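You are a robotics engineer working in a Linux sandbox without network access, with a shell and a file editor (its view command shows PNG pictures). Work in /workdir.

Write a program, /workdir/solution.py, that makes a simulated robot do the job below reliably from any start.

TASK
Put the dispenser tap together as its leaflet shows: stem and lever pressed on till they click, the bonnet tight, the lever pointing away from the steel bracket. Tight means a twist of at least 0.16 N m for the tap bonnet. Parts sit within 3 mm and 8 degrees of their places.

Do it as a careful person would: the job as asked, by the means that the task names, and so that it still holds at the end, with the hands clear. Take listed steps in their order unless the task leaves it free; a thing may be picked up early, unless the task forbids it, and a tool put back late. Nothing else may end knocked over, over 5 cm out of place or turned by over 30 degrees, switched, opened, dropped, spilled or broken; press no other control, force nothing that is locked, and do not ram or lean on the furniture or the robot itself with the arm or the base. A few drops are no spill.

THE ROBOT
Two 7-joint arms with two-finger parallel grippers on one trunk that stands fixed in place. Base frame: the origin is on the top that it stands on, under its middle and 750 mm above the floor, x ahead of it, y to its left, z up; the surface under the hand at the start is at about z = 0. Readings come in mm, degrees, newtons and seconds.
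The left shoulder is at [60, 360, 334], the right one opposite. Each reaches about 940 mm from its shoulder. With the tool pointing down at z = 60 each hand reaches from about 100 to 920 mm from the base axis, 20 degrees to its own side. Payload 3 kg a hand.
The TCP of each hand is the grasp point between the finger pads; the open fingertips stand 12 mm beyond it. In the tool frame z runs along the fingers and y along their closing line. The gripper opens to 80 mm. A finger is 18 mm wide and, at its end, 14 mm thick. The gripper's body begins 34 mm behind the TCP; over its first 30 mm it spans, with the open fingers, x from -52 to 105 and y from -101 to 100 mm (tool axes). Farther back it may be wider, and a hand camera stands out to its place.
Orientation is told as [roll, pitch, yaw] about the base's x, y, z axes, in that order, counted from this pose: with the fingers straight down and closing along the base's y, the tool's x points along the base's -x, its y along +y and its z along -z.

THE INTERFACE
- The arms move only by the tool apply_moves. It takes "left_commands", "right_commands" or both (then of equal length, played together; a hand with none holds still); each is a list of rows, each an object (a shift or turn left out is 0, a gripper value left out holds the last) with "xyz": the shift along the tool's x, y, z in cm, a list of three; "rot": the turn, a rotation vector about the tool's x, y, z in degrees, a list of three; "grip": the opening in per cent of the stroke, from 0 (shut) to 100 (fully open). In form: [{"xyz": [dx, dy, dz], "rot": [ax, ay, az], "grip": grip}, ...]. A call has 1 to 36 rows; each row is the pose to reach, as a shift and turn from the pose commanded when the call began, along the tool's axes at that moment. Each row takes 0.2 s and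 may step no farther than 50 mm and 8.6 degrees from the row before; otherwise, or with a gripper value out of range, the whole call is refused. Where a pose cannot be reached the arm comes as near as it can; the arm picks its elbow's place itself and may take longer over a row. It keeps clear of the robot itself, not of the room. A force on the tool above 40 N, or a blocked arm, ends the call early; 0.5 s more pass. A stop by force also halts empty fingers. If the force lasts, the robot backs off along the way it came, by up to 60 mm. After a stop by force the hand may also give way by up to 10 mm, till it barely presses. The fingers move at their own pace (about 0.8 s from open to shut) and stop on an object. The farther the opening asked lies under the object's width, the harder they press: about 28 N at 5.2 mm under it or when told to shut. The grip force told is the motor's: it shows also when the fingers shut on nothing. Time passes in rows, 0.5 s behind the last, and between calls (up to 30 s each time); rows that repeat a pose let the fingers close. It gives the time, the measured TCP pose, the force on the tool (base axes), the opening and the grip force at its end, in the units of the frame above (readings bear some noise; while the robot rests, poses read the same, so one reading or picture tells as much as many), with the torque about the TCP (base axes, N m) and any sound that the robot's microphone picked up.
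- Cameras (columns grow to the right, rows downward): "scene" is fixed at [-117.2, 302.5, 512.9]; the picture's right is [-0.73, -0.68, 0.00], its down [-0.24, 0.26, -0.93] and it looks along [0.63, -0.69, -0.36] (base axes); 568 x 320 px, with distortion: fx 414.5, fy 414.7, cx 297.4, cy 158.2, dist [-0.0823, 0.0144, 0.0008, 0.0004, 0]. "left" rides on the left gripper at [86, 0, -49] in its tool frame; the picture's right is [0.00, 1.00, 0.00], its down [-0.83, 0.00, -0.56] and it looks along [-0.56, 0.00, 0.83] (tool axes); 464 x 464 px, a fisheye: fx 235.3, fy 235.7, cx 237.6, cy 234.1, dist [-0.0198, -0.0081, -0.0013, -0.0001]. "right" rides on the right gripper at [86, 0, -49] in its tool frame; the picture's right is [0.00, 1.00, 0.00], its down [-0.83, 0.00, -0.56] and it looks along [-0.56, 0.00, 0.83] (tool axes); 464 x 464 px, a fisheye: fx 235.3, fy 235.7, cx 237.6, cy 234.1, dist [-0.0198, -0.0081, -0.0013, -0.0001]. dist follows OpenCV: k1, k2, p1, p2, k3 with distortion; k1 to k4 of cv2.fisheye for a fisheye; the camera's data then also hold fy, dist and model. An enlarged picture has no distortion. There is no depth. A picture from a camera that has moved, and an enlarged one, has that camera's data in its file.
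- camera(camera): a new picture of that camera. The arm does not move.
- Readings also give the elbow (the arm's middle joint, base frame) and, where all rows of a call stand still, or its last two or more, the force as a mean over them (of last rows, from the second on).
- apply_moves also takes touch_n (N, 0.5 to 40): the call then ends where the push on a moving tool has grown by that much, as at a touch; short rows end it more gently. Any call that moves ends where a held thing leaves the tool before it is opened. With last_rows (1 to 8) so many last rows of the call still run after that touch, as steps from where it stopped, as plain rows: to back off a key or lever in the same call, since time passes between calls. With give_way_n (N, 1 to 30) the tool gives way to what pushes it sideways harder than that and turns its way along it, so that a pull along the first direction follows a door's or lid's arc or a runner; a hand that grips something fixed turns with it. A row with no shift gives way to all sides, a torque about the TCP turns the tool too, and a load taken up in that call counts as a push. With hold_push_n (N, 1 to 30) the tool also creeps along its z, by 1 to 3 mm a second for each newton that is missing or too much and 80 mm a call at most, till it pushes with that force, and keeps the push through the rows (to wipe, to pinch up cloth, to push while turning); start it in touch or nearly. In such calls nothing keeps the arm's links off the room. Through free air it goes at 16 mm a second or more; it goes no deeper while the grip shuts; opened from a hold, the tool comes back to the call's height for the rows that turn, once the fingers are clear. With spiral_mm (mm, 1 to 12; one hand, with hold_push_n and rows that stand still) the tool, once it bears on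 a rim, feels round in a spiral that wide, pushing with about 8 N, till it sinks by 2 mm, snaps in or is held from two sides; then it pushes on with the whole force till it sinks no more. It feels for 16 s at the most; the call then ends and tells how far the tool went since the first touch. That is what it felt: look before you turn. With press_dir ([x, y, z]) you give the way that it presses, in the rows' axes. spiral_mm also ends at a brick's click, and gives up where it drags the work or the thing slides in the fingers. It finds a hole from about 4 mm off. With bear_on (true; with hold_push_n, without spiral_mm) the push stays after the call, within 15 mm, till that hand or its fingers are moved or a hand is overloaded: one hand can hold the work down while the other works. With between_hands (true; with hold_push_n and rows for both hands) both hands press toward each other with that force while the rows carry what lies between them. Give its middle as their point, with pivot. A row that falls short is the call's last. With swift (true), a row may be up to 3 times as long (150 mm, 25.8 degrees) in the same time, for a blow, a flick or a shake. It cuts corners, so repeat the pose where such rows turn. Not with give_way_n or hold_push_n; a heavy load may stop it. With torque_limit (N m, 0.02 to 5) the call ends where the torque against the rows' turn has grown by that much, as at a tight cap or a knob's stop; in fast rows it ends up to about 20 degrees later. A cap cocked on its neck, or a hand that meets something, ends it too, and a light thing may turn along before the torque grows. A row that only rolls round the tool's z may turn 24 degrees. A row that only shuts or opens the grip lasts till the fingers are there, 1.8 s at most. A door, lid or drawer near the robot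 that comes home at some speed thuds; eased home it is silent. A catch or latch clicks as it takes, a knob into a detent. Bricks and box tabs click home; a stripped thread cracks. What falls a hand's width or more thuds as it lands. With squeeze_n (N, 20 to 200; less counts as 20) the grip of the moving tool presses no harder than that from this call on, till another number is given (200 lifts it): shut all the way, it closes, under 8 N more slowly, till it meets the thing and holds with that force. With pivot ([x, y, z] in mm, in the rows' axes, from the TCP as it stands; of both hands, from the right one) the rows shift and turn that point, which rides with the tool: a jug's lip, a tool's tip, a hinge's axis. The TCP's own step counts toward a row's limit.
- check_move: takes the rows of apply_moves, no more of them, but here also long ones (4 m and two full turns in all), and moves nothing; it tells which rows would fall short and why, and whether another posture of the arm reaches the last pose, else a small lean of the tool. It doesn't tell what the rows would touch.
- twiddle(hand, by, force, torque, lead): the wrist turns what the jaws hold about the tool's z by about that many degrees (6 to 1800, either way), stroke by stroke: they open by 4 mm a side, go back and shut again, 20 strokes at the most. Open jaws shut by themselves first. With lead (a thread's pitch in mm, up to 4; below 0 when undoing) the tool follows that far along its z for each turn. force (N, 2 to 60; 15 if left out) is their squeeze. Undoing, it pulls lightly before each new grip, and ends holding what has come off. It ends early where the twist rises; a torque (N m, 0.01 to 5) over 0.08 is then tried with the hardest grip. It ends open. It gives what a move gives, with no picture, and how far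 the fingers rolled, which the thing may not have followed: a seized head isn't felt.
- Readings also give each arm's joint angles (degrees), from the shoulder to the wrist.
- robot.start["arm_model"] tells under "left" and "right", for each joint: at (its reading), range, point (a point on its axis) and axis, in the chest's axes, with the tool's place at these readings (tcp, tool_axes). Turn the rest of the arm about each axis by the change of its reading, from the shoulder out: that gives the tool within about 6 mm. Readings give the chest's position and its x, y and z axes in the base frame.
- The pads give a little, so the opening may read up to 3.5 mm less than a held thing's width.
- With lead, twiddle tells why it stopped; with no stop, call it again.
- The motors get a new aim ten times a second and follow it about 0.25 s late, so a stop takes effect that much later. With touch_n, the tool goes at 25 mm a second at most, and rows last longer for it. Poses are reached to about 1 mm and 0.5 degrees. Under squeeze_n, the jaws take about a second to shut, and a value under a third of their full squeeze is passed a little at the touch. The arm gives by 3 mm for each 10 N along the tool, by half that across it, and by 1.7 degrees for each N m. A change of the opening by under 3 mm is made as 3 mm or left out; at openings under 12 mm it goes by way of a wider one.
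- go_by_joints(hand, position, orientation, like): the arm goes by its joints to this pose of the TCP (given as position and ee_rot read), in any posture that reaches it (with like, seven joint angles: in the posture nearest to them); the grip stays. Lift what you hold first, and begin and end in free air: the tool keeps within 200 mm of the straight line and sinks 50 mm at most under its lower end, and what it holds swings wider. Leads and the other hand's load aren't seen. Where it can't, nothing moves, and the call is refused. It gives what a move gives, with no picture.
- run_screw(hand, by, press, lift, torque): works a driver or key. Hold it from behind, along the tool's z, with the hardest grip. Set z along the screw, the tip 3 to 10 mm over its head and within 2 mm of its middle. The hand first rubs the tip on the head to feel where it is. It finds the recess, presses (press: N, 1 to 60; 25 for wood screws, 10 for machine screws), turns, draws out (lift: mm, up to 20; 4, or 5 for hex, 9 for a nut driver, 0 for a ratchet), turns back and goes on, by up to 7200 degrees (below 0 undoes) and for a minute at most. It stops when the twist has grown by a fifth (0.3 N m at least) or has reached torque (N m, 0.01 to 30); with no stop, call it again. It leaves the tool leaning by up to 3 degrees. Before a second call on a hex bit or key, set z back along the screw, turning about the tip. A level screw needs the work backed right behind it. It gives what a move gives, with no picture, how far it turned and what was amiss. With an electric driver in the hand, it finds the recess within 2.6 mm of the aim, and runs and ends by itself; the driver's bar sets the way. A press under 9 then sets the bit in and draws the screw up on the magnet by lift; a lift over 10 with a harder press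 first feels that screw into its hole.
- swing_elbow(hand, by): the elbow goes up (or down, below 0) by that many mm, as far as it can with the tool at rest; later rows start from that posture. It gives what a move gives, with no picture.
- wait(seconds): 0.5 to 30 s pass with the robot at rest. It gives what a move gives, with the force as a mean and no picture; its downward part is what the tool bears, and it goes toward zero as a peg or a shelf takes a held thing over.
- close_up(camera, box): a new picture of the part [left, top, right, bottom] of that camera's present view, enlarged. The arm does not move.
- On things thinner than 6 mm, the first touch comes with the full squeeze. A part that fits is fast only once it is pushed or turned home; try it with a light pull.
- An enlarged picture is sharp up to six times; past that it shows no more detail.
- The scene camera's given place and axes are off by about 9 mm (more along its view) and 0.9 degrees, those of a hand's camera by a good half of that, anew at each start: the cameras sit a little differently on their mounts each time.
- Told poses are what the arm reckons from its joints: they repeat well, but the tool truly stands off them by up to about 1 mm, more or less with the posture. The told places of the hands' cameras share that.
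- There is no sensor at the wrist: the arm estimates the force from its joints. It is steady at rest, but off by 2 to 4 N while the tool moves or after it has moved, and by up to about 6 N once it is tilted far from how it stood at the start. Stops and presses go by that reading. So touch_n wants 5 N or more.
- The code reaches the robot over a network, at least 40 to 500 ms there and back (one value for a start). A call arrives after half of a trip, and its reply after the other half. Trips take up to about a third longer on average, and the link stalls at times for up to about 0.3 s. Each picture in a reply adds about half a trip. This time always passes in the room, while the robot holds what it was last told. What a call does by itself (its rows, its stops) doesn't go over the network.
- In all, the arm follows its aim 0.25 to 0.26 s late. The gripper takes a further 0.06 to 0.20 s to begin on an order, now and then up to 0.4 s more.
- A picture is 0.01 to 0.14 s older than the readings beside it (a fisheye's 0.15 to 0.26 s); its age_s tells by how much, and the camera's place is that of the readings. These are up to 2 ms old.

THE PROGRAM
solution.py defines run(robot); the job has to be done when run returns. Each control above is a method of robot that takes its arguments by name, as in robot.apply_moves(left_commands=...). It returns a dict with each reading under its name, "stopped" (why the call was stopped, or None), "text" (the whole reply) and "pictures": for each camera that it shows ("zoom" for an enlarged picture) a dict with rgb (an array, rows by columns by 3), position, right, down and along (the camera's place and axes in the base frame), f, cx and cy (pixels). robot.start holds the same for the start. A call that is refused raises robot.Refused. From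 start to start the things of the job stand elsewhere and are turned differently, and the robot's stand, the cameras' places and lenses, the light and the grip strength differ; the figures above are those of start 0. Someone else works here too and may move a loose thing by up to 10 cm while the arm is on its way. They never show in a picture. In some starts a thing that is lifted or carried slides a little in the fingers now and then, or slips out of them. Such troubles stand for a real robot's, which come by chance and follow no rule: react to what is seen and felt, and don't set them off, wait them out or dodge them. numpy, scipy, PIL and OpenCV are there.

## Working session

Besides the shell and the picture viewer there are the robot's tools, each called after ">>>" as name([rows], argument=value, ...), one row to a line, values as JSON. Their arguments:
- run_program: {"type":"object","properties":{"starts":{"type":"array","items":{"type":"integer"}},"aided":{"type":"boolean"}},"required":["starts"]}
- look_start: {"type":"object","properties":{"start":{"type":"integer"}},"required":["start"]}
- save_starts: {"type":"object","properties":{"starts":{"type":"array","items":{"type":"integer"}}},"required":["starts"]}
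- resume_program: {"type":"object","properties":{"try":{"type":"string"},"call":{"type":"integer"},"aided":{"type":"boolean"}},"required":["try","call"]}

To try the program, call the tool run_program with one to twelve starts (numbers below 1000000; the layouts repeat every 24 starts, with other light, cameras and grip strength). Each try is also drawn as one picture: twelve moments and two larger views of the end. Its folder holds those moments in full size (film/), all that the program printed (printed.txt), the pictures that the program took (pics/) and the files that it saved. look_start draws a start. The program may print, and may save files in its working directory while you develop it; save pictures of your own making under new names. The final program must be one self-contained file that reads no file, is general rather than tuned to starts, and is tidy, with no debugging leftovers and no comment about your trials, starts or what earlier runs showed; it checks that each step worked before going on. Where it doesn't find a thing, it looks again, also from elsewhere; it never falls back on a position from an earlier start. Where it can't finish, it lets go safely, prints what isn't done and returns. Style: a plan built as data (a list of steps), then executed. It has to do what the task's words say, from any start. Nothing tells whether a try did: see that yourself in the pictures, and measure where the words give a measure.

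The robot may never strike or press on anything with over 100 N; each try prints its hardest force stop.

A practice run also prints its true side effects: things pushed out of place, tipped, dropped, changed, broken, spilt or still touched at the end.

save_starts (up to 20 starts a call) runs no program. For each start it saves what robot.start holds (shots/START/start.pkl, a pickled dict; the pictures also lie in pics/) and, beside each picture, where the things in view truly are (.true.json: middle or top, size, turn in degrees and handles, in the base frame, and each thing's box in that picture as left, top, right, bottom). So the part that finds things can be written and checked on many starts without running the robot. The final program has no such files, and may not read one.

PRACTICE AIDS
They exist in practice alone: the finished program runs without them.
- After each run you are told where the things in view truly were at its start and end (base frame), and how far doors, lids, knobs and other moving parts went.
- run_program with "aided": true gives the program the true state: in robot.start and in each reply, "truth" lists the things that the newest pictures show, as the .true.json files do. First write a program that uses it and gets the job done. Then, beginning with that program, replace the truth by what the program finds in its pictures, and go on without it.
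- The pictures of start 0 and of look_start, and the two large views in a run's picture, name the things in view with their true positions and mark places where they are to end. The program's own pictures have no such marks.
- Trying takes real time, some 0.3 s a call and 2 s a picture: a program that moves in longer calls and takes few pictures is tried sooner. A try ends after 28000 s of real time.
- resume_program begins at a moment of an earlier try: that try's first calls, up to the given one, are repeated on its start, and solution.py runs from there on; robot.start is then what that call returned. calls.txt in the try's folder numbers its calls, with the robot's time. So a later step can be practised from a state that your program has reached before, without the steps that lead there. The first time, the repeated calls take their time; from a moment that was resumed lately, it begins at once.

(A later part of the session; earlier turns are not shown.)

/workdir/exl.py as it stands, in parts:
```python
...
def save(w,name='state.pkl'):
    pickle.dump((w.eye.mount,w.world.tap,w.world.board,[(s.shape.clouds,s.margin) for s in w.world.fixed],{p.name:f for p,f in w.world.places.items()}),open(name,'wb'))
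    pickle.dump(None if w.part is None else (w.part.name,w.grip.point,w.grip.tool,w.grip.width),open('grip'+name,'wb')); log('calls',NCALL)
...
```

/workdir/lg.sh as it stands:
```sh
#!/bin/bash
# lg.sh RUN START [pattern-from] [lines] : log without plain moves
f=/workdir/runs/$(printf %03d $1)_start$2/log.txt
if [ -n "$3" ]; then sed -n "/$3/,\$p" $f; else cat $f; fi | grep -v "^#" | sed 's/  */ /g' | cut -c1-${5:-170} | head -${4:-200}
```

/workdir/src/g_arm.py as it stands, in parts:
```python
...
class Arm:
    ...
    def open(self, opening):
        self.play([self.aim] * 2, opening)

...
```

```bash
cd /workdir; ./lg.sh 25 3 "STEP put the stem" 34 165; echo; ./lg.sh 25 4 "STEP put the stem" 30 165
```

```text
STEP put the stem into the seal cup call 482 cpu 24
PICK stem cost 12 point [ 0. 0. 27.] w 6.8 pitch 90 lean 8 goal [ 274.9 -307.5 13.2] open 20.5 q [ -3. 19. 27. 152. 151. -21. 17.] 1s
 o18 look stem mid [ 269.2 -313.4 6.1] tilt 98.2 az 44 yaw 44.3 sup 0.91 TRUE [269.0, -313.0, 6.0] tilt 98
 o19 look stem mid [ 269.6 -313.5 6.1] tilt 98.2 az 44 yaw 43.7 sup 0.86 TRUE [269.0, -313.0, 6.0] tilt 98
 o20 held stem mid [ 268.8 -312.6 4.5] tilt 86.5 az 34 yaw -146.5 sup 0.59 point [-0.4 0.2 8.7] moved [0.1 0.1 0.1] [ 0. 11.7 0.2] TRUE [267.0, -313.0, 7.0] tilt 100
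REFUSED go_by_joints it found no way there; nothing moved [-14.1 6.3 33.2 153.2 112. 18.6 18.4]
 o21 held stem mid [ 338.7 -317.2 103.7] tilt 15.8 az 106 yaw -75.0 sup 0.64 point [-7.2 -0.1 10.4] moved [-6.7 -0.3 1.7] [ 0.1 -15.9 -0.2] TRUE [339.0, -318.0, 109.
While trying to put the stem into the seal cup: there is no clear way for the arm
While trying to put the stem into the seal cup: there is no clear way for the arm
While trying to put the stem into the seal cup: there is no clear way for the arm
While trying to put the stem into the seal cup: there is no clear way for the arm
While trying to put the stem into the seal cup: there is no clear way for the arm
While trying to put the stem into the seal cup: there is no clear way for the arm
While trying to put the stem into the seal cup: there is no clear way for the arm
STEP take the hand away call 504 cpu 107
LAY_DOWN call 504
 o22 held stem mid [ 369.8 -195.2 52.2] tilt 102.9 az -60 yaw -61.1 sup 0.78 point [-7.1 -0.1 10.5] moved [ 0. -0. 0.1] [ 0. -0.4 -0. ] TRUE [372.0, -199.0, 54.0] ti
LET_GO call 514
END call 519 cpu 108

STEP put the stem into the seal cup call 76 cpu 15
PICK stem cost 48 point [ 0. 0. 27.] w 6.8 pitch 135 lean 37 goal [ 438.4 -306.1 14. ] open 47.0 q [-12. 13. 13. 156. 126. 27. 13.] 22s
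 o6 look stem mid [ 441.2 -308.6 6.1] tilt 98.2 az 85 yaw 84.6 sup 0.87 TRUE [441.0, -309.0, 6.0] tilt 98
 o7 look stem mid [ 441.1 -308.4 6.1] tilt 98.2 az 84 yaw 84.2 sup 0.85 TRUE [441.0, -309.0, 6.0] tilt 98
While trying to put the stem into the seal cup: the stem is not in the fingers
SURVEY tap [ 338.2 -214.7 0.1] board [ 347.9 -395.9 -0.2] 
 lever mid [ 348.4 -280.1 6. ] tilt 22.0 az -5 yaw -4.7 TRUE [349.0, -279.0, 6.0] tilt 22 
 stem mid [ 442. -299.7 6.1] tilt 98.2 az 56 yaw -124.4 TRUE [442.0, -299.0, 6.0] tilt 98 
 bonnet mid [ 245.1 -476.5 10.4] tilt 0.0 az 55 yaw -0.6 TRUE [246.0, -476.0, 10.0] tilt 0 
 spring mid [ 324. -398.4 19.7] tilt 0.0 az 122 yaw 0.4 TRUE [324.0, -397.0, 20.0] tilt 0
PICK stem cost 33 point [ 0. 0. 27.] w 6.8 pitch -85 lean 13 goal [ 447.9 -293.1 13.6] open 44.4 q [ 79. 37. -61. 142. 49. 45. -39.] 2s
 o8 look stem mid [ 441.2 -297.8 6.1] tilt 98.3 az 56 yaw -124.5 sup 0.90 TRUE [442.0, -299.0, 6.0] tilt 98
 o9 look stem mid [ 441.3 -297.4 6.1] tilt 98.4 az 55 yaw -124.6 sup 0.87 TRUE [442.0, -299.0, 6.0] tilt 98
 o10 held stem mid [ 444.1 -291.8 6.4] tilt 98.8 az 15 yaw -164.6 sup 0.76 point [-6.3 0.1 7.4] moved [-5.7 0.1 -1.5] [-0. 0.4 0.1] TRUE [445.0, -293.0, 6.0] tilt 98
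LAY_DOWN call 134
 o11 held stem mid [ 219.8 -124.6 50.9] tilt 98.4 az -150 yaw 31.8 sup 0.92 point [-6.3 0. 7.5] moved [ 0. -0.1 0. ] [-0. 0.1 0.1] TRUE [219.0, -125.0, 50.0] tilt 98
LET_GO call 148
PICK stem cost 9 point [ 0. 0. 27.] w 6.8 pitch 75 lean 23 goal [ 211.5 -129.7 14.2] open 16.8 q [ 69. 5. -16. 164. -144. 13. -194.] 4s
 o12 look stem mid [ 221.3 -123.6 6.1] tilt 98.2 az -150 yaw -149.6 sup 0.85 TRUE [220.0, -125.0, 6.0] tilt 98
 o13 look stem mid [ 222.1 -123.7 6.1] tilt 98.3 az -149 yaw -149.7 sup 0.89 TRUE [220.0, -125.0, 6.0] tilt 98
 o14 held stem mid [ 226.1 -122.6 3.8] tilt 81.8 az -149 yaw 28.6 sup 0.42 point [-2.6 0.2 12.2] moved [-3.7 0.2 1.7] [ 0.1 16.5 0.2] TRUE [222.0, -126.0, 8.0] tilt 
 o15 held stem mid [ 338.2 -214.9 110.3] tilt 0.1 az 41 yaw -45.0 sup 0.72 point [-2.6 0.1 12.2] moved [ 0. -0.1 0. ] [0.1 0.2 0.1] TRUE [341.0, -218.0, 115.0] tilt 
FEEL_IN call 174
 o16 held stem mid [ 338.6 -214.5 99. ] tilt 0.5 az -13 yaw -44.9 sup 0.71 point [-2.6 0. 12.2] moved [0. 0. 0.] [0.1 0.4 0.1] TRUE [342.0, -218.0, 104.0] tilt 12
 tap [ 337.8 -214.7 0.1] by [-0.5 -0.1 0. ] sight [-0. 0. -1.]
SUNK push 8.9 held at [ 336.9 -213.9 60.7]
PRESS call 188
SUNK push 24.4 held at [ 337.8 -212.7 59.8]
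LET_GO call 198
 tap [ 338. -213.8 0.2] by [-0.1 0.9 0.1] sight [-0.5 0. -0.9]
```

```bash
cd /workdir && ./lg.sh 25 4 "LET_GO call 198" 24 165 | tail -22; grep -h "STOP" runs/025_start{0,4,5}/log.txt | grep -v "torque\|touch" | sed 's/  */ /g' | cut -c1-170; ./lg.sh 25 3 "STEP put the seal" 30 150 | grep -v "^ tap" | head -24;  python3 - <<'E'
from PIL import Image
import numpy as np
fs=['3/o019','3/o020','3/o021','3/o022','4/o013','4/o014','4/o015','4/o016']
ims=[np.array(Image.open('runs/025_start%s.jpg'%f).resize((400,400))) for f in fs]
Image.fromarray(np.vstack([np.hstack(ims[:4]),np.hstack(ims[4:])])).save('v/m1.png')
E
```

```text
 tap [ 338. -213.8 0.2] by [-0.1 0.9 0.1] sight [-0.5 0. -0.9]
 o17 INTAP stem None TRUE [280.0, -175.0, 6.0] tilt 98
 tap [ 337. -214.5 -0. ] by [-1.1 0. -0.1] sight [ 0.5 -0. -0.9]
 o18 INTAP stem None TRUE [280.0, -175.0, 6.0] tilt 98
While trying to put the stem into the seal cup: the stem does not sit in the tap
SURVEY tap [ 337.9 -214.5 0.1] board [ 347.7 -395.8 0.2] 
 lever mid [ 348. -280.1 6. ] tilt 22.0 az -5 yaw -4.9 TRUE [349.0, -279.0, 6.0] tilt 22 
 stem mid [ 279.7 -176.2 6.1] tilt 98.2 az 144 yaw -35.8 TRUE [280.0, -175.0, 6.0] tilt 98 
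 bonnet mid [ 245.1 -476.5 10.6] tilt 0.0 az 70 yaw -0.7 TRUE [246.0, -476.0, 10.0] tilt 0 
 spring mid [ 324. -398.7 19.8] tilt 0.0 az 143 yaw -0.9 TRUE [324.0, -397.0, 20.0] tilt 0
PICK stem cost 7 point [ 0. 0. 27.] w 6.8 pitch 85 lean 13 goal [ 272.2 -170.8 13.8] open 16.8 q [ 105. 31. -65. 151. -129. -19. -148.] 1s
While trying to put the stem into the seal cup: the arm met something on its way
PICK stem cost 7 point [ 0. 0. 27.] w 6.8 pitch 85 lean 13 goal [ 272.2 -170.8 13.8] open 16.8 q [ 105. 31. -65. 151. -129. -19. -148.] 1s
While trying to put the stem into the seal cup: the arm met something on its way
PICK stem cost 7 point [ 0. 0. 27.] w 6.8 pitch 85 lean 13 goal [ 272.2 -170.8 13.8] open 16.8 q [ 105. 31. -65. 151. -129. -19. -148.] 1s
While trying to put the stem into the seal cup: the arm met something on its way
PICK stem cost 7 point [ 0. 0. 27.] w 6.8 pitch 85 lean 13 goal [ 272.2 -170.8 13.8] open 16.8 q [ 105. 31. -65. 151. -129. -19. -148.] 1s
While trying to put the stem into the seal cup: the arm met something on its way
PICK stem cost 7 point [ 0. 0. 27.] w 6.8 pitch 85 lean 13 goal [ 272.2 -170.8 13.8] open 16.8 q [ 105. 31. -65. 151. -129. -19. -148.] 1s
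While trying to put the stem into the seal cup: the arm met something on its way
STEP take the hand away call 254 cpu 81
END call 256 cpu 81
#47 t50 ap 2 [ 284.4 -537.6 23.1] [23,28,-36,154,144,4,101] F [-1.6 -0.3 0.7] 0.11 op 13.2 24 STOP stopped in row 2 : the held thing left the tool; the commanded pose is 
#94 t111 ap 2 [ 408. -535.2 14.3] [-51,24,16,156,-20,-1,-48] F [-1.3 -0.1 -0.1] 0.08 op 16.8 0 STOP stopped in row 1 : the force on the tool passed its limit at 40 N (the
#350 t450 ap 8 [ 247.6 -466. 64.2] [-14,12,4,159,147,-14,-32] F [-0.9 0.8 -1.7] 0.09 op 0.0 22 STOP stopped in row 5 : the held thing left the tool; the commanded pose is
#86 t102 ap 3 tou=7 [ 438.4 -304.9 15.6] [-8,22,12,150,133,27,7] F [-4.3 -0.7 2.8] 0.17 op 47.0 0 STOP stopped in row 3 : the force on the tool changed by as much as was 
#88 t104 ap 2 [ 438.2 -304.2 15.6] [-8,22,12,150,133,27,6] F [-2. -0.6 3.3] 0.22 op 13.3 37 STOP stopped in row 1 : the force on the tool passed its limit at 40 N (the 
#130 t143 ap 3 tou=7 [ 447.1 -291.2 13.9] [70,38,-50,142,53,39,-42] F [ 0.6 -0.3 0.3] -0.07 op 44.0 0 STOP stopped in row 3 : the force on the tool changed by as much as 
#246 t302 go [ 672.9 -405.4 407.3] [46,4,-42,111,-45,60,-35] F [-3.6 -0.5 -1.7] 0.25 op 17.0 0 dev 31 STOP stopped : the force on the tool passed its limit at 40 N (the r
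#248 t306 go [ 674.6 -406.7 408.1] [46,2,-42,113,-48,57,-37] F [-4.1 -0.1 -1.7] 0.16 op 17.0 0 dev 36 STOP stopped : the force on the tool passed its limit at 44 N (the r
#250 t309 go [ 675.8 -405.9 407.7] [45,2,-41,114,-50,55,-38] F [-2.7 -0.7 -1.3] 0.38 op 17.0 0 dev 36 STOP stopped : the force on the tool passed its limit at 40 N (the r
#252 t312 go [ 677. -401.2 409.4] [45,1,-41,115,-52,53,-39] F [-1.3 0.5 -1.8] 0.18 op 17.0 0 dev 36 STOP stopped : the force on the tool passed its limit at 40 N (the rea
#254 t315 go [ 678.7 -395.1 408.8] [45,0,-41,116,-54,51,-40] F [-2.2 0.3 -1.9] 0.2 op 17.0 0 dev 35 STOP stopped : the force on the tool passed its limit at 40 N (the rea
#50 t55 ap 9 [ 223.6 -235.2 28.3] [-17,30,50,156,139,-16,-78] F [0.7 2.8 2.9] 0.19 op 16.3 5 STOP stopped in row 1 : the held thing left the tool; the commanded pose is 
#174 t198 ap 2 [ 338.6 -214. 85.5] [-53,-23,94,164,54,31,-25] F [ 0. 1.9 -0.1] 0.08 op 12.9 28 STOP stopped in row 2 : the force on the tool passed its limit at 40 N (the
STEP put the seal cup into the body call 34 cpu 12
PICK seal cup cost 9 point [ 0. 0. 17.] w 19.8 pitch 30 lean 30 goal [ 237. -570.4 23. ] open 29.8 q [ 42. 41. -79. 159. -123. -12. 25.] 4s
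 o0 look seal cup mid [ 236.5 -572.4 10. ] tilt 0.0 az -146 yaw 83.5 sup 0.99 TRUE [236.0, -573.0, 10.0] tilt 0
 o1 look seal cup mid [ 236.5 -572.3 10. ] tilt 0.0 az -139 yaw 82.6 sup 0.98 TRUE [236.0, -573.0, 10.0] tilt 0
 o2 held seal cup mid [ 236.2 -572.2 10. ] tilt 0.3 az -62 yaw 67.5 sup 0.55 point [0.8 0.5 7.1] moved [-0. 0.5 -0. ] [-0.1 -0.2 -0. ] TRUE [236.0, -5
REFUSED go_by_joints it found no way there; nothing moved [ 70.6 9.8 -86.1 157. -73.2 23.9 19.5]
REFUSED go_by_joints it found no way there; nothing moved [ 97.2 -23.2 -92.2 154.5 -28.8 61.3 18.7]
 o3 held seal cup mid [ 536.7 -443.3 167.6] tilt 56.3 az 157 yaw 39.8 sup 0.57 point [0.8 0.6 7.1] moved [-0. 0.2 0. ] [-0.2 -0.1 -0.1] TRUE [536.0, -
FEEL_IN call 54
 o4 held seal cup mid [ 545. -446.2 161.7] tilt 56.2 az 156 yaw 52.2 sup 0.65 point [0.8 0.7 7.2] moved [0. 0. 0.1] [-0.2 -0.1 -0.1] TRUE [545.0, -447
SUNK push 5.1 held at [ 614.4 -474.5 107. ]
 o5 held seal cup mid [ 545.2 -445.6 159.6] tilt 55.7 az 156 yaw 76.7 sup 0.27 point [0.9 0.8 7.2] moved [0. 0.2 0.1] [-0.4 -0. -0.2] TRUE [545.0, -44
SUNK push 5.7 held at [ 615.7 -476.9 105. ]
 o6 held seal cup mid [ 542.7 -447.6 163.5] tilt 56.9 az 156 yaw 109.5 sup 0.42 point [4.7 0.9 6.6] moved [ 3.8 0.2 -0.5] [-0. 0.6 -0. ] TRUE [542.0, 
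SUNK push 7.3 held at [ 613.1 -475. 104.7]
 o7 held seal cup mid [ 542.5 -446.1 160.3] tilt 56.2 az 156 yaw 177.1 sup 0.45 point [4.5 1. 6.6] moved [-0.1 0.2 -0. ] [-0. -0.3 -0. ] TRUE [540.0, 
SUNK push 5.3 held at [ 616.3 -475.2 107.7]
 o8 held seal cup mid [ 540.6 -443.2 159.3] tilt 57.2 az 156 yaw -136.6 sup 0.38 point [4.6 0.9 6.6] moved [ 0. -0.1 0. ] [-0. -0.1 -0. ] TRUE [537.0,
SUNK push 5.3 held at [ 623.5 -477.4 116.1]
 o9 held seal cup mid [ 590.7 -468.4 260.4] tilt 79.3 az 150 yaw -122.8 sup 0.39 point [1.5 1.1 6.5] moved [-3.1 0.1 -0.1] [ -0.4 -12.5 -0.1] TRUE [58
SUNK push 4.7 held at [ 697. -497.4 249.8]
 o10 held seal cup mid [ 559.6 -466.7 367.9] tilt 83.4 az 130 yaw -141.7 sup 0.45 point [3.1 0.8 5.1] moved [-1.4 -0.2 -1.5] [ -0.2 -35.6 0.2] TRUE [5
While trying to put the seal cup into the body: the seal cup has slid in the fingers
LAY_DOWN call 426
```

View /workdir/v/m1.png

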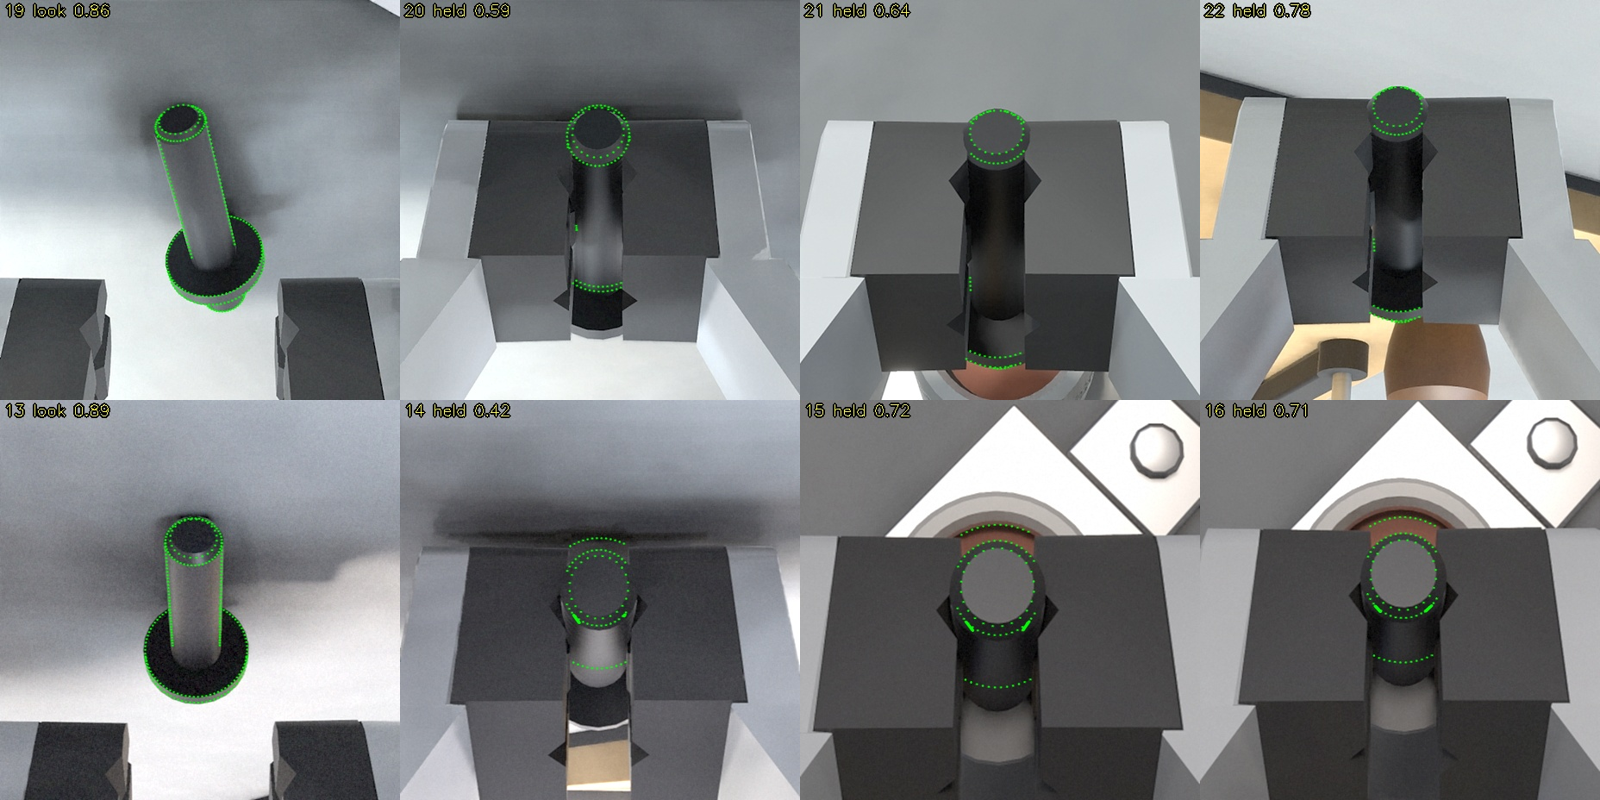

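```bash
cd /workdir && wc -l src/* dbg.py && cat src/a_core.py src/b_models.py
```

```text
   178 src/a_core.py
   139 src/b_models.py
   185 src/c_vision.py
    86 src/d_kinematics.py
    88 src/e_collision.py
    82 src/g_arm.py
    69 src/h_eye.py
   393 src/i_survey.py
   366 src/j_plan.py
   395 src/k_hand.py
    37 src/l_job.py
   110 dbg.py
  2128 total
"""Assembles the dispenser tap: seal cup, stem, spring, bonnet, lever.

Lengths are mm, angles degrees, poses 4x4 matrices in the robot's base frame.
"""
import functools
import itertools

import cv2
import numpy as np
from scipy import ndimage
from scipy.spatial import ConvexHull
from scipy.spatial.transform import Rotation

X, Y, Z = np.eye(3)


class Failed(Exception):
    """A step did not work out."""


# ---------------------------------------------------------------- geometry

def unit(v):
    v = np.asarray(v, float)
    return v / np.maximum(np.linalg.norm(v, axis=-1, keepdims=True), 1e-12)


def turn(vector):
    return Rotation.from_rotvec(np.asarray(vector, float), degrees=True).as_matrix()


def turn_of(matrix):
    return Rotation.from_matrix(matrix).as_rotvec(degrees=True)


def pose(place=(0, 0, 0), axes=np.eye(3)):
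    out = np.eye(4)
    out[:3, :3], out[:3, 3] = axes, place
    return out


def inverse(frame):
    return pose(-frame[:3, :3].T @ frame[:3, 3], frame[:3, :3].T)


def carry(frame, points):
    return np.asarray(points, float) @ frame[:3, :3].T + frame[:3, 3]


def carry_each(frames, points):
    return points @ frames[:, :3, :3].transpose(0, 2, 1) + frames[:, None, :3, 3]


def shifted(frame, by):
    return pose(frame[:3, 3] + by, frame[:3, :3])


def nudged(frame, step):
    """The pose shifted by step[:3] and turned by step[3:] about its own origin (outer axes)."""
    return pose(frame[:3, 3] + step[:3], turn(step[3:]) @ frame[:3, :3])


def pivoted(frame, point, axes):
    """The pose turned about a point."""
    return pose(point, axes) @ shifted(frame, -np.asarray(point))


def spun(frame, degrees):
    """The pose turned about its own z."""
    return frame @ pose(axes=turn(degrees * Z))


def difference(start, goal):
    """The step by which one pose is nudged into the other."""
    return np.r_[goal[:3, 3] - start[:3, 3], turn_of(goal[:3, :3] @ start[:3, :3].T)]


def angle(a, b):
    return float(np.degrees(np.arccos(np.clip(unit(a) @ unit(b), -1, 1))))


def swing(a, b):
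    """The smallest turn that takes direction a to direction b."""
    axis = np.cross(a, b)
    if np.linalg.norm(axis) < 1e-9:
        axis = np.cross(a, X if abs(unit(a)[0]) < 0.9 else Y)
    return turn(unit(axis) * angle(a, b))


def heading(yaw):
    return np.array([np.cos(np.radians(yaw)), np.sin(np.radians(yaw)), 0.0])


def yaw_of(v):
    return float(np.degrees(np.arctan2(v[1], v[0])))


def wrap(degrees):
    return (degrees + 180) % 360 - 180


def box(xs, ys, zs):
    return np.array(list(itertools.product(xs, ys, zs)), float)


def lathe(*profile, sides=40):
    """Points of a round body about z, from (radius, height) pairs."""
    a = np.arange(sides) * 2 * np.pi / sides
    return np.vstack([np.c_[r * np.cos(a), r * np.sin(a), np.full(sides, z)] for r, z in profile])


def skin(spacing, *clouds):
    """Points spread over the faces of convex solids."""
    points = []
    for cloud in clouds:
        for a, b, c in cloud[ConvexHull(cloud).simplices]:
            count = int(3 * max(np.linalg.norm(e) for e in (b - a, c - b, a - c)) / spacing) + 1
            u, v = np.array([(i, j) for i in range(count + 1) for j in range(count + 1 - i)]).T / count
            points.append(a + np.outer(u, b - a) + np.outer(v, c - a))
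    corners = np.vstack(clouds)
    points = np.vstack(points)
    return np.vstack([corners, points[np.unique((points / spacing).round(), axis=0, return_index=True)[1]]])


class Shape:
    """A union of convex solids, each given by points, with samples along its edges."""

    def __init__(self, *clouds, spacing=None):
        self.clouds = [np.asarray(c, float) for c in clouds]
        self.points = np.vstack(self.clouds)
        hulls = [ConvexHull(c) for c in self.clouds]
        self.planes = [np.unique(h.equations.round(4) + 0.0, axis=0) for h in hulls]
        if spacing:
            self._sample_edges(hulls, spacing)

    def _sample_edges(self, hulls, spacing):
        rows = []
        for index, hull in enumerate(hulls):
            for face, neighbours in enumerate(hull.neighbors):
                for k, other in enumerate(neighbours):
                    n1, n2 = hull.equations[face, :3], hull.equations[other, :3]
                    if other < face or n1 @ n2 > 0.99999:
                        continue
                    a, b = hull.points[np.delete(hull.simplices[face], k)]
                    length = np.linalg.norm(b - a)
                    count = int(np.ceil(length / spacing))
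                    rows += [[*(a + (b - a) * (i + 0.5) / count), *((b - a) / length), *n1, *n2,
                              length / count, index] for i in range(count)]
        rows = np.array(rows)
        self.at, self.along, self.n1, self.n2 = (rows[:, i:i + 3] for i in (0, 3, 6, 9))
        self.length, self.owner = rows[:, 12], rows[:, 13]
        self.sharp = (self.n1 * self.n2).sum(1) < 0.88

    def distance(self, points):
        """A lower bound on each point's distance from the shape; below zero inside."""
        return np.min([(points @ p[:, :3].T + p[:, 3]).max(-1) for p in self.planes], axis=0)

    def hides(self, eye, points, owner=None):
        """Which of the points cannot be seen from the eye."""
        hidden = np.zeros(len(points), bool)
        for index, p in enumerate(self.planes):
            start = p[:, :3] @ eye + p[:, 3] + 0.02
            slope = (points - eye) @ p[:, :3].T
            t = -start / np.where(abs(slope) < 1e-9, 1e-9, slope)
            enter = np.where(slope < 0, t, 0).max(1)
            leave = np.where(slope >= 0, t, 1).min(1)
            cut = enter < np.minimum(leave, 1)
            hidden |= cut if owner is None else cut & (owner != index)
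        return hidden

    def seen(self, view, frame):
        """Points, directions and lengths of the edges that the view should show of it at that pose."""
        eye = carry(inverse(frame), view.eye)
        front1, front2 = ((normals * (eye - self.at)).sum(1) > 0 for normals in (self.n1, self.n2))
        shown = np.flatnonzero((front1 != front2) | (self.sharp & front1))
        shown = shown[~self.hides(eye, self.at[shown], self.owner[shown])]
        shown = shown[view.shows(carry(frame, self.at[shown]))]
        return self.at[shown], self.along[shown], self.length[shown]


# ---------------------------------------------------------------- the things of the job

def ring(radius, height, outward=1):
    """A hole's rim, drawn as a thin disc that stands just proud of the face around it."""
    return lathe((radius, height - 0.1 * outward), (radius, height + 0.05 * outward))


def paddle():
    a = np.radians(np.arange(0, 91, 15))
    outline = np.vstack([np.c_[34 + 5.9 * np.cos(a), s * (5 + 5.9 * np.sin(a))] for s in (1, -1)] + [(6, 7), (6, -7)])
    return np.array([(x, y, z) for x, y in outline for z in (13, 17.05)])


def along_x(points, height):
    return points[:, ::-1] + Z * height


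RIM = 70.6
# The tap's frame: origin on the table under the bore, x toward the bracket's upright.
TAP = Shape(lathe((8, 37.3), (14, 43), (14, RIM)), ring(11.9, RIM), lathe((5.4, 17.6), (6.4, 37.4), sides=24),
            box((42.1, 44.9), (-29.8, 29.8), (0, 66)), box((-24.8, 44.9), (-29.8, 29.8), (0, 2.4)),
            box((-11.7, 11.7), (-51.7, 51.7), (0, 2.39)), along_x(lathe((8, 5), (8, 42.1), sides=24), 50),
            along_x(lathe((13.9, 37), (13.9, 42.1)), 50), *[lathe((5, 2.4), (5, 3.3), sides=20) + y * Y for y in (-42, 42)],
            spacing=1.5)
TAP_BULK = (lathe((8, 17), (14, 43), (14, RIM), sides=16), box((42, 45), (-30, 30), (0, 66)),
            box((0, 42), (-8, 8), (42, 58)), box((37, 64), (-14, 14), (36, 64)), box((-25, 45), (-30, 30), (0, 2.5)),
            box((-12, 12), (-52, 52), (0, 2.5)), *[lathe((6, 0), (6, 5), sides=8) + y * Y for y in (-42, 42)])
# What the body hides of a part that sits in its bore.
BORE = Shape(lathe((11.9, 37), (11.9, 65.5)))
BOARD_TOP = 14.0
PEGS = [lathe((4, BOARD_TOP), (4, 26), sides=16) + (x, y, 0) for x, y in ((51.4, -40), (32.5, -13.2), (50.8, 31.3))]
BOARD = Shape(box((-82.5, 82.5), (-60, 60), (0, BOARD_TOP)), ring(10.3, BOARD_TOP) + (-54.9, 29.9, 0),
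              ring(3.7, BOARD_TOP) + (0.3, 29.9, 0), *PEGS, spacing=2.5)
# The leaflet's frame: origin in the middle of its front foot, x toward its back.
LEAFLET = Shape(np.vstack([box([0], (-210, 210), [0]), box([96], (-210, 210), [265]), box([192], (-210, 210), [0])]), spacing=6)
LEAFLET_BULK = np.vstack([box((0, 192), (-210, 210), [0]), box((94, 98), (-210, 210), [265])])


class Grip:
    """A way to hold a part: the point held and the tool's pose in the part's frame, the width held and a cost.

    give: how far short of that pose the fingers may stay. twists: how far askew they may close.
    In a rough grip the part may sit anyhow, so it is good only for taking the part to a roomier place.
    """

    def __init__(self, point, tool, width, cost=0.0, give=3, twists=(0,), rough=False):
        self.point, self.tool, self.width, self.cost = np.array(point, float), tool, width, cost
        self.give, self.twists, self.rough = give, twists, rough

    def like(self, tool):
        """The same grip as it has truly come about."""
        return Grip(self.point, tool, self.width, give=self.give, rough=self.rough)


def grip_at(point, closing, pitch, depth, width, cost, aside=0, **options):
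    """A grip on a point that lies depth beyond the TCP and aside of it, the fingers pitched about their closing line."""
    fingers = turn(pitch * closing) @ (-Z if abs(closing[2]) < 0.5 else X)
    axes = np.c_[np.cross(closing, fingers), closing, fingers]
    cost += abs(aside) / 2 + (pitch % 15 > 0)
    return Grip(point, pose(point - axes @ (aside, 0, depth), axes), width, cost, **options)


class Part:
    """A loose part. Its frame's z is its axis, pointing up when it sits in the tap.

    Heights of its origin in the tap: seat when it is home, landing where it first comes to rest, brink where it
    is about to enter, and entered once it is surely in. fall: how far above its landing it may be let go.
    rests: which way is up, in its own frame, as it lies on a table; handiest first.
    sure: the share of its edges that fits in a good sighting. sway: how far a picture may correct its slant.
    soft: how far under its width the fingers close, if they are not to shut hard.
    """

    def __init__(self, name, solids, marks, heights, fall, rests, grips, sure, round_=True, sway=2.0, soft=None, clicks=False):
        self.name, self.fall, self.grips, self.sure, self.sway = name, fall, grips, sure, sway
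        self.seat, self.landing, self.entered, self.brink = heights
        self.rests, self.round, self.soft, self.clicks = [unit(up) for up in rests], round_, soft, clicks
        self.shape = Shape(*solids, *marks, spacing=0.8)
        self.bulk = [cloud if len(cloud) % 40 else cloud[::2] for cloud in solids]
        self.skin = skin(2, *self.bulk)
        self.middle = (self.shape.points.min(0) + self.shape.points.max(0)) / 2
        self.top = self.shape.points[:, 2].max()
        self.radius = np.linalg.norm(self.shape.points - self.middle, axis=1).max()

    def lying(self, axes, place):
        """Its pose with those axes, its middle over the place and its lowest point level with it."""
        x, y, _ = place - axes @ self.middle
        return pose((x, y, place[2] - (self.shape.points @ axes[2]).min()), axes)

    def resting(self, up, yaws, place):
        """Its poses at the place with that side up, as far as they differ."""
        yaws = yaws[:1] if self.round and abs(up[2]) > 0.99 else yaws
        return [self.lying(turn(yaw * Z) @ swing(up, Z), place) for yaw in yaws]

    def unspun(self, frame, like):
        """The same pose to this part, but turned about its axis as the other one is."""
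        return pose(frame[:3, 3], swing(like[:3, 2], frame[:3, 2]) @ like[:3, :3]) if self.round else frame


def leaning(degrees):
    return turn(-degrees * Y) @ Z


PITCHES = range(-175, 181, 5)
ASKEW = (0, -10, 10, -20, 20, -30, 30, -40, 40)


def round_grips(height, depth, width, cost=0, give=5):
    return [grip_at(height * Z, Y, pitch, depth, width, cost + abs(pitch) / 10, aside, give=give)
            for pitch in PITCHES for aside in (0, -5, 5)]


def stem_grips():
    return [grip_at(height * Z, Y, pitch, 7.5, 6.8, cost + abs(abs(pitch) - 85) / 8, twists=ASKEW)
            for height, cost in ((27, 0), (31, 1.5), (36, 4)) for pitch in PITCHES]


def lever_grips():
    """By the hub, where the paddle leaves the pads ten degrees of play, or by its two faces."""
    places = [((0, 0, 10), heading(90 + by), 17.9, abs(by) / 6, dict(give=8, twists={0, by, 2 * by, 3 * by}))
              for by in (0, -10, 10)] + [((0, 0, 9), Z, 18.1, 5, dict(twists=ASKEW[:3]))]
    return [grip_at(np.array(point), side * closing, pitch, 6, width, cost + abs(pitch) / 10, aside, **options)
            for point, closing, width, cost, options in places
            for side in (1, -1) for pitch in PITCHES for aside in (0, -5, 5)]


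CUP = Part("seal cup", [lathe((5.8, 0), (9.9, 5.8), (9.9, 20))], [ring(4.8, 20)], heights=(46, 46, 67.5, RIM), fall=20,
           rests=[Z, X, -Z], grips=round_grips(17, 7, 19.8, give=3) + round_grips(9, 7, 19.8, 2), sure=0.65, soft=5)
STEM = Part("stem", [lathe((2.3, 0), (3.4, 1.2), (3.4, 9.3), sides=24), lathe((7.4, 8.85), (7.4, 10.85)),
                     lathe((3.4, 10.4), (3.4, 38.2), (2.8, 38.9), sides=24)], [], heights=(57.2, 58, 62, RIM), fall=0,
            rests=[leaning(98.2)], grips=stem_grips(), sure=0.52, clicks=True)
SPRING = Part("spring", [lathe((6, 0), (6.5, 0.7), (6.5, 11.4))], [ring(5.35, 11.4), ring(5.35, 0, -1)],
              heights=(68, 68, 90, 96), fall=12, rests=[Z, X], grips=round_grips(7.5, 7, 13.6), sure=0.55, sway=0.2)
BONNET = Part("bonnet", [lathe((18, 0), (18, 13.1), (11.5, 20.8))], [ring(3.9, 20.8), ring(14.3, 0, -1)],
              heights=(63.3, 67.8, 73, 96), fall=3, rests=[Z, X, -Z], grips=round_grips(8, 5, 36), sure=0.6)
LEVER = Part("lever", [lathe((8.95, 0), (8.95, 17.1), (8, 18.1)), paddle()], [ring(4, 0, -1)], heights=(84.2, 85.3, 90, 96),
             fall=2, rests=[leaning(22), Y, -Y, -Z], grips=lever_grips(), sure=0.6, round_=False, clicks=True)
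PARTS = (CUP, STEM, SPRING, BONNET, LEVER)
```

```bash
cd /workdir && cat src/d_kinematics.py src/e_collision.py
```

```text
# ---------------------------------------------------------------- the right arm's kinematics

SHOULDER = np.array([60.0, -360, 334])
LINKS = np.array([SHOULDER, (0, 0, 0), (0, 0, 316), (82.5, 0, 0), (-82.5, 0, 384), (0, 0, 0), (-88, 0, 207)])
JOINT_AXES = (2, 1, 2, 1, 2, 1, 2)
JOINT_RANGE = np.array([(-164, 164), (-99, 99), (-164, 164), (6, 174), (-164, 164), (-33, 179), (-209, 119)])


def about(axis, radians):
    """A stack of turns about one coordinate axis."""
    i, j = (axis + 1) % 3, (axis + 2) % 3
    out = np.zeros(np.shape(radians) + (3, 3))
    out[..., axis, axis] = 1
    out[..., i, i] = out[..., j, j] = np.cos(radians)
    out[..., j, i] = np.sin(radians)
    out[..., i, j] = -out[..., j, i]
    return out


def link_frames(joints):
    """The poses of the seven links for each posture; the last one is the tool's."""
    joints = np.radians(joints)
    frames = np.zeros(joints.shape + (4, 4))
    frames[..., 3, 3] = 1
    place, axes = np.zeros(3), np.eye(3)
    for i, (link, axis) in enumerate(zip(LINKS, JOINT_AXES)):
        place = place + axes @ link
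        axes = axes @ about(axis, joints[..., i])
        frames[..., i, :3, :3], frames[..., i, :3, 3] = axes, place
    return frames


def tool_at(joints):
    return link_frames(joints)[..., 6, :, :]


def joint_room(joints):
    """Degrees left to the nearest joint limit."""
    return np.minimum(joints - JOINT_RANGE[:, 0], JOINT_RANGE[:, 1] - joints).min(-1)


def postures(tool, step=4):
    """Postures that put the tool at that pose, sampled along the last joint."""
    q7 = np.radians(np.arange(*JOINT_RANGE[6], step)).repeat(2)
    branch = np.resize([1, -1], len(q7))
    wrist_axes = tool[:3, :3] @ about(2, -q7)
    reach = SHOULDER - tool[:3, 3] + wrist_axes @ LINKS[6]
    upper, lower = LINKS[2] + LINKS[3], LINKS[4]
    a, b, far = np.linalg.norm(upper), np.linalg.norm(lower), np.linalg.norm(reach, axis=1)
    with np.errstate(invalid="ignore"):
        q4 = np.radians(angle(upper, lower)) + np.arccos((far ** 2 - a * a - b * b) / (2 * a * b))
        back = -about(1, -q4) @ upper - lower
        x, y, z = np.einsum("nji,nj->in", wrist_axes, reach)
        q6 = branch * np.arccos(back[:, 2] / np.hypot(x, z)) - np.arctan2(x, z)
    q5 = np.arctan2(0, back[:, 0]) - np.arctan2(y, np.cos(q6) * x + np.sin(q6) * z)
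    m = wrist_axes @ (about(1, q4) @ about(2, q5) @ about(1, q6)).transpose(0, 2, 1)
    q1, q3 = np.arctan2(m[:, 1, 2], m[:, 0, 2]), np.arctan2(m[:, 2, 1], -m[:, 2, 0])
    q2 = np.arctan2(np.hypot(m[:, 0, 2], m[:, 1, 2]), m[:, 2, 2])
    found = np.degrees(np.r_[np.c_[q1, q2, q3, q4, q5, q6, q7], np.c_[q1 + np.pi, -q2, q3 + np.pi, q4, q5, q6, q7]])
    middle = JOINT_RANGE.mean(1)
    found = wrap(found - middle) + middle
    return found[joint_room(found) > 0]


def between(start, goal, step, turn_step):
    """Poses along the straight way from one pose to another, the goal included."""
    way = difference(start, goal)
    count = int(max(np.linalg.norm(way[:3]) / step, np.linalg.norm(way[3:]) / turn_step)) + 1
    return [nudged(start, way * (i + 1) / count) for i in range(count)]


def follow(joints, tools):
    """The postures that the arm takes, with the least joint motion, along a row of tool poses."""
    path = []
    for tool in tools:
        for _ in range(3):
            frames = link_frames(joints)
            axes = frames[np.arange(7), :3, JOINT_AXES]
            slopes = np.c_[np.cross(axes, frames[6, :3, 3] - frames[:, :3, 3]) / 300, axes].T
            gap = np.r_[(tool[:3, 3] - frames[6, :3, 3]) / 300,
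                        np.radians(turn_of(tool[:3, :3] @ frames[6, :3, :3].T))]
            joints = joints + np.degrees(slopes.T @ np.linalg.solve(slopes @ slopes.T + 1e-4 * np.eye(6), gap))
        path.append(joints)


# ---------------------------------------------------------------- keeping clear

def prism(outline, ys):
    """A solid from an outline in x and z, drawn out along y."""
    return np.array([(x, y, z) for x, z in outline for y in ys], float)


FINGER = (prism([(s * x, z) for s in (-1, 1) for x, z in ((8.8, -6), (8.8, 9.5), (6.5, 12))], (0, 15)),
          np.vstack([box((-9, 9), (8, 15), [4]), box((-10.5, 10.5), (12, 27), (-24, -34))]))
PALM = (box((-20, 20), (-103, 103), (-34, -100)), box((-31, 31), (-50, 50), (-75, -113)),
        box((-52, -20), (-18, 18), (-46, -84)),
        prism([(70, -50), (103, -49), (116, -72), (100, -90), (70, -80)], (-18, 18)),
        prism([(20, -85), (30, -105), (100, -90), (70, -65)], (-10, 10)),
        lathe((46, -110), (46, -165), sides=12), box((-30, 30), (-92, 80), (-113, -160)))
TRUNK = box((-250, 70), (-35, 35), (0, 1200))
PALM_MARGIN, LINK_MARGIN, SLIT = 3, 15, 0.4

# Balls that cover the arm's links: link, centre in the link's frame, radius.
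BALLS = np.array([(2, 0, 0, -170, 62), (2, 0, 0, -90, 62), (3, 0, -52, 0, 62), (3, 0, 52, 0, 62),
                  (4, 0, 0, -320, 62), (4, 0, 0, -245, 60), (4, 0, 55, -180, 45), (4, 0, 80, -120, 38),
                  (4, 0, 85, -60, 40), (4, 0, 78, 0, 54), (5, 0, 0, 0, 56), (5, -44, 0, 0, 54),
                  (5, -88, 0, -55, 48), (5, -88, 0, 0, 50), (5, -88, 0, 45, 48)], float)
# Rods that the hand and wrist must miss: link, two ends in the link's frame, radius, balls they may touch.
RODS = [(0, (0, 0, -334), (0, 0, -60), 75, 5), (1, (0, -70, 0), (0, 70, 0), 60, 6), (1, (0, 0, 0), (0, 0, 250), 62, 7),
        (4, (0, 0, -330), (0, 0, -230), 58, len(BALLS)), (4, (0, 50, -200), (0, 88, -40), 32, len(BALLS))]


class Solid:
    """An obstacle, to be missed by the margin."""

    def __init__(self, clouds, frame=np.eye(4), margin=0.0):
        self.shape, self.margin = Shape(*[carry(frame, c) for c in clouds]), margin
        self.low, self.high = self.shape.points.min(0), self.shape.points.max(0)


class Hand:
    """Points on the hand in the tool's frame, as close together as asked, and the room that each needs."""

    def __init__(self, finger_spacing, palm_spacing):
        finger, palm = skin(finger_spacing, *FINGER), skin(palm_spacing, *PALM)
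        self.shut = np.vstack([finger, finger * (1, -1, 1), palm])
        self.spread = np.outer(np.repeat([0.5, -0.5, 0], [len(finger), len(finger), len(palm)]), Y)
        self.room = np.repeat([0.0, PALM_MARGIN], [2 * len(finger), len(palm)])

    def gaps(self, solids, tools, openings, enough):
        """For each tool pose, the room that the hand keeps from the solids at that opening."""
        points = self.shut + np.reshape(openings, (-1, 1, 1)) * self.spread
        return gap(solids, carry_each(np.array(tools), points), self.room, enough)


HAND_CORNERS, COARSE_HAND, FINE_HAND = Hand(500, 500), Hand(8, 20), Hand(3.5, 10)


def hand_shape(opening):
    """What of the hand can come between its camera and a thing."""
    return Shape(PALM[0], *[(cloud + Y * opening / 2) * (1, side, 1) for cloud in FINGER for side in (1, -1)])


def gap(solids, points, room=0.0, enough=40.0):
    """For each row of points, how much more than their room they keep from the solids, up to enough."""
    room = np.broadcast_to(room, points.shape[:-1])
    least = np.full(room.shape, float(enough))
    low, high = points - room[..., None], points + room[..., None]
    lowest, highest = low.min((0, 1)), high.max((0, 1))
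    for solid in solids:
        under, over = solid.low - enough - solid.margin, solid.high + enough + solid.margin
        if (highest > under).all() and (lowest < over).all():
            near = ((high > under) & (low < over)).all(2)
            least[near] = np.minimum(least[near], solid.shape.distance(points[near]) - room[near] - solid.margin)
    return least.min(1)


def links_gap(solids, path):
    """For each posture, the room that the arm's links keep from the solids and from each other."""
    frames = link_frames(path)
    holders = frames[:, BALLS[:, 0].astype(int)]
    balls = (holders[..., :3, :3] @ BALLS[:, 1:4, None])[..., 0] + holders[..., :3, 3]
    least = gap(solids, balls, BALLS[:, 4] + LINK_MARGIN)
    points = np.concatenate([balls, carry_each(frames[:, 6], np.vstack(PALM))], axis=1)
    radii = np.r_[BALLS[:, 4], np.zeros(points.shape[1] - len(BALLS))] + LINK_MARGIN
    for link, start, end, radius, first in RODS:
        a, b = carry_each(frames[:, link], np.array([start, end], float)).transpose(1, 0, 2)[:, :, None]
        t = np.clip(((points[:, first:] - a) * (b - a)).sum(-1) / ((b - a) ** 2).sum(-1), 0, 1)
        apart = np.linalg.norm(points[:, first:] - a - t[..., None] * (b - a), axis=-1)
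        least = np.minimum(least, (apart - radii[first:]).min(1) - radius)
    return least
```

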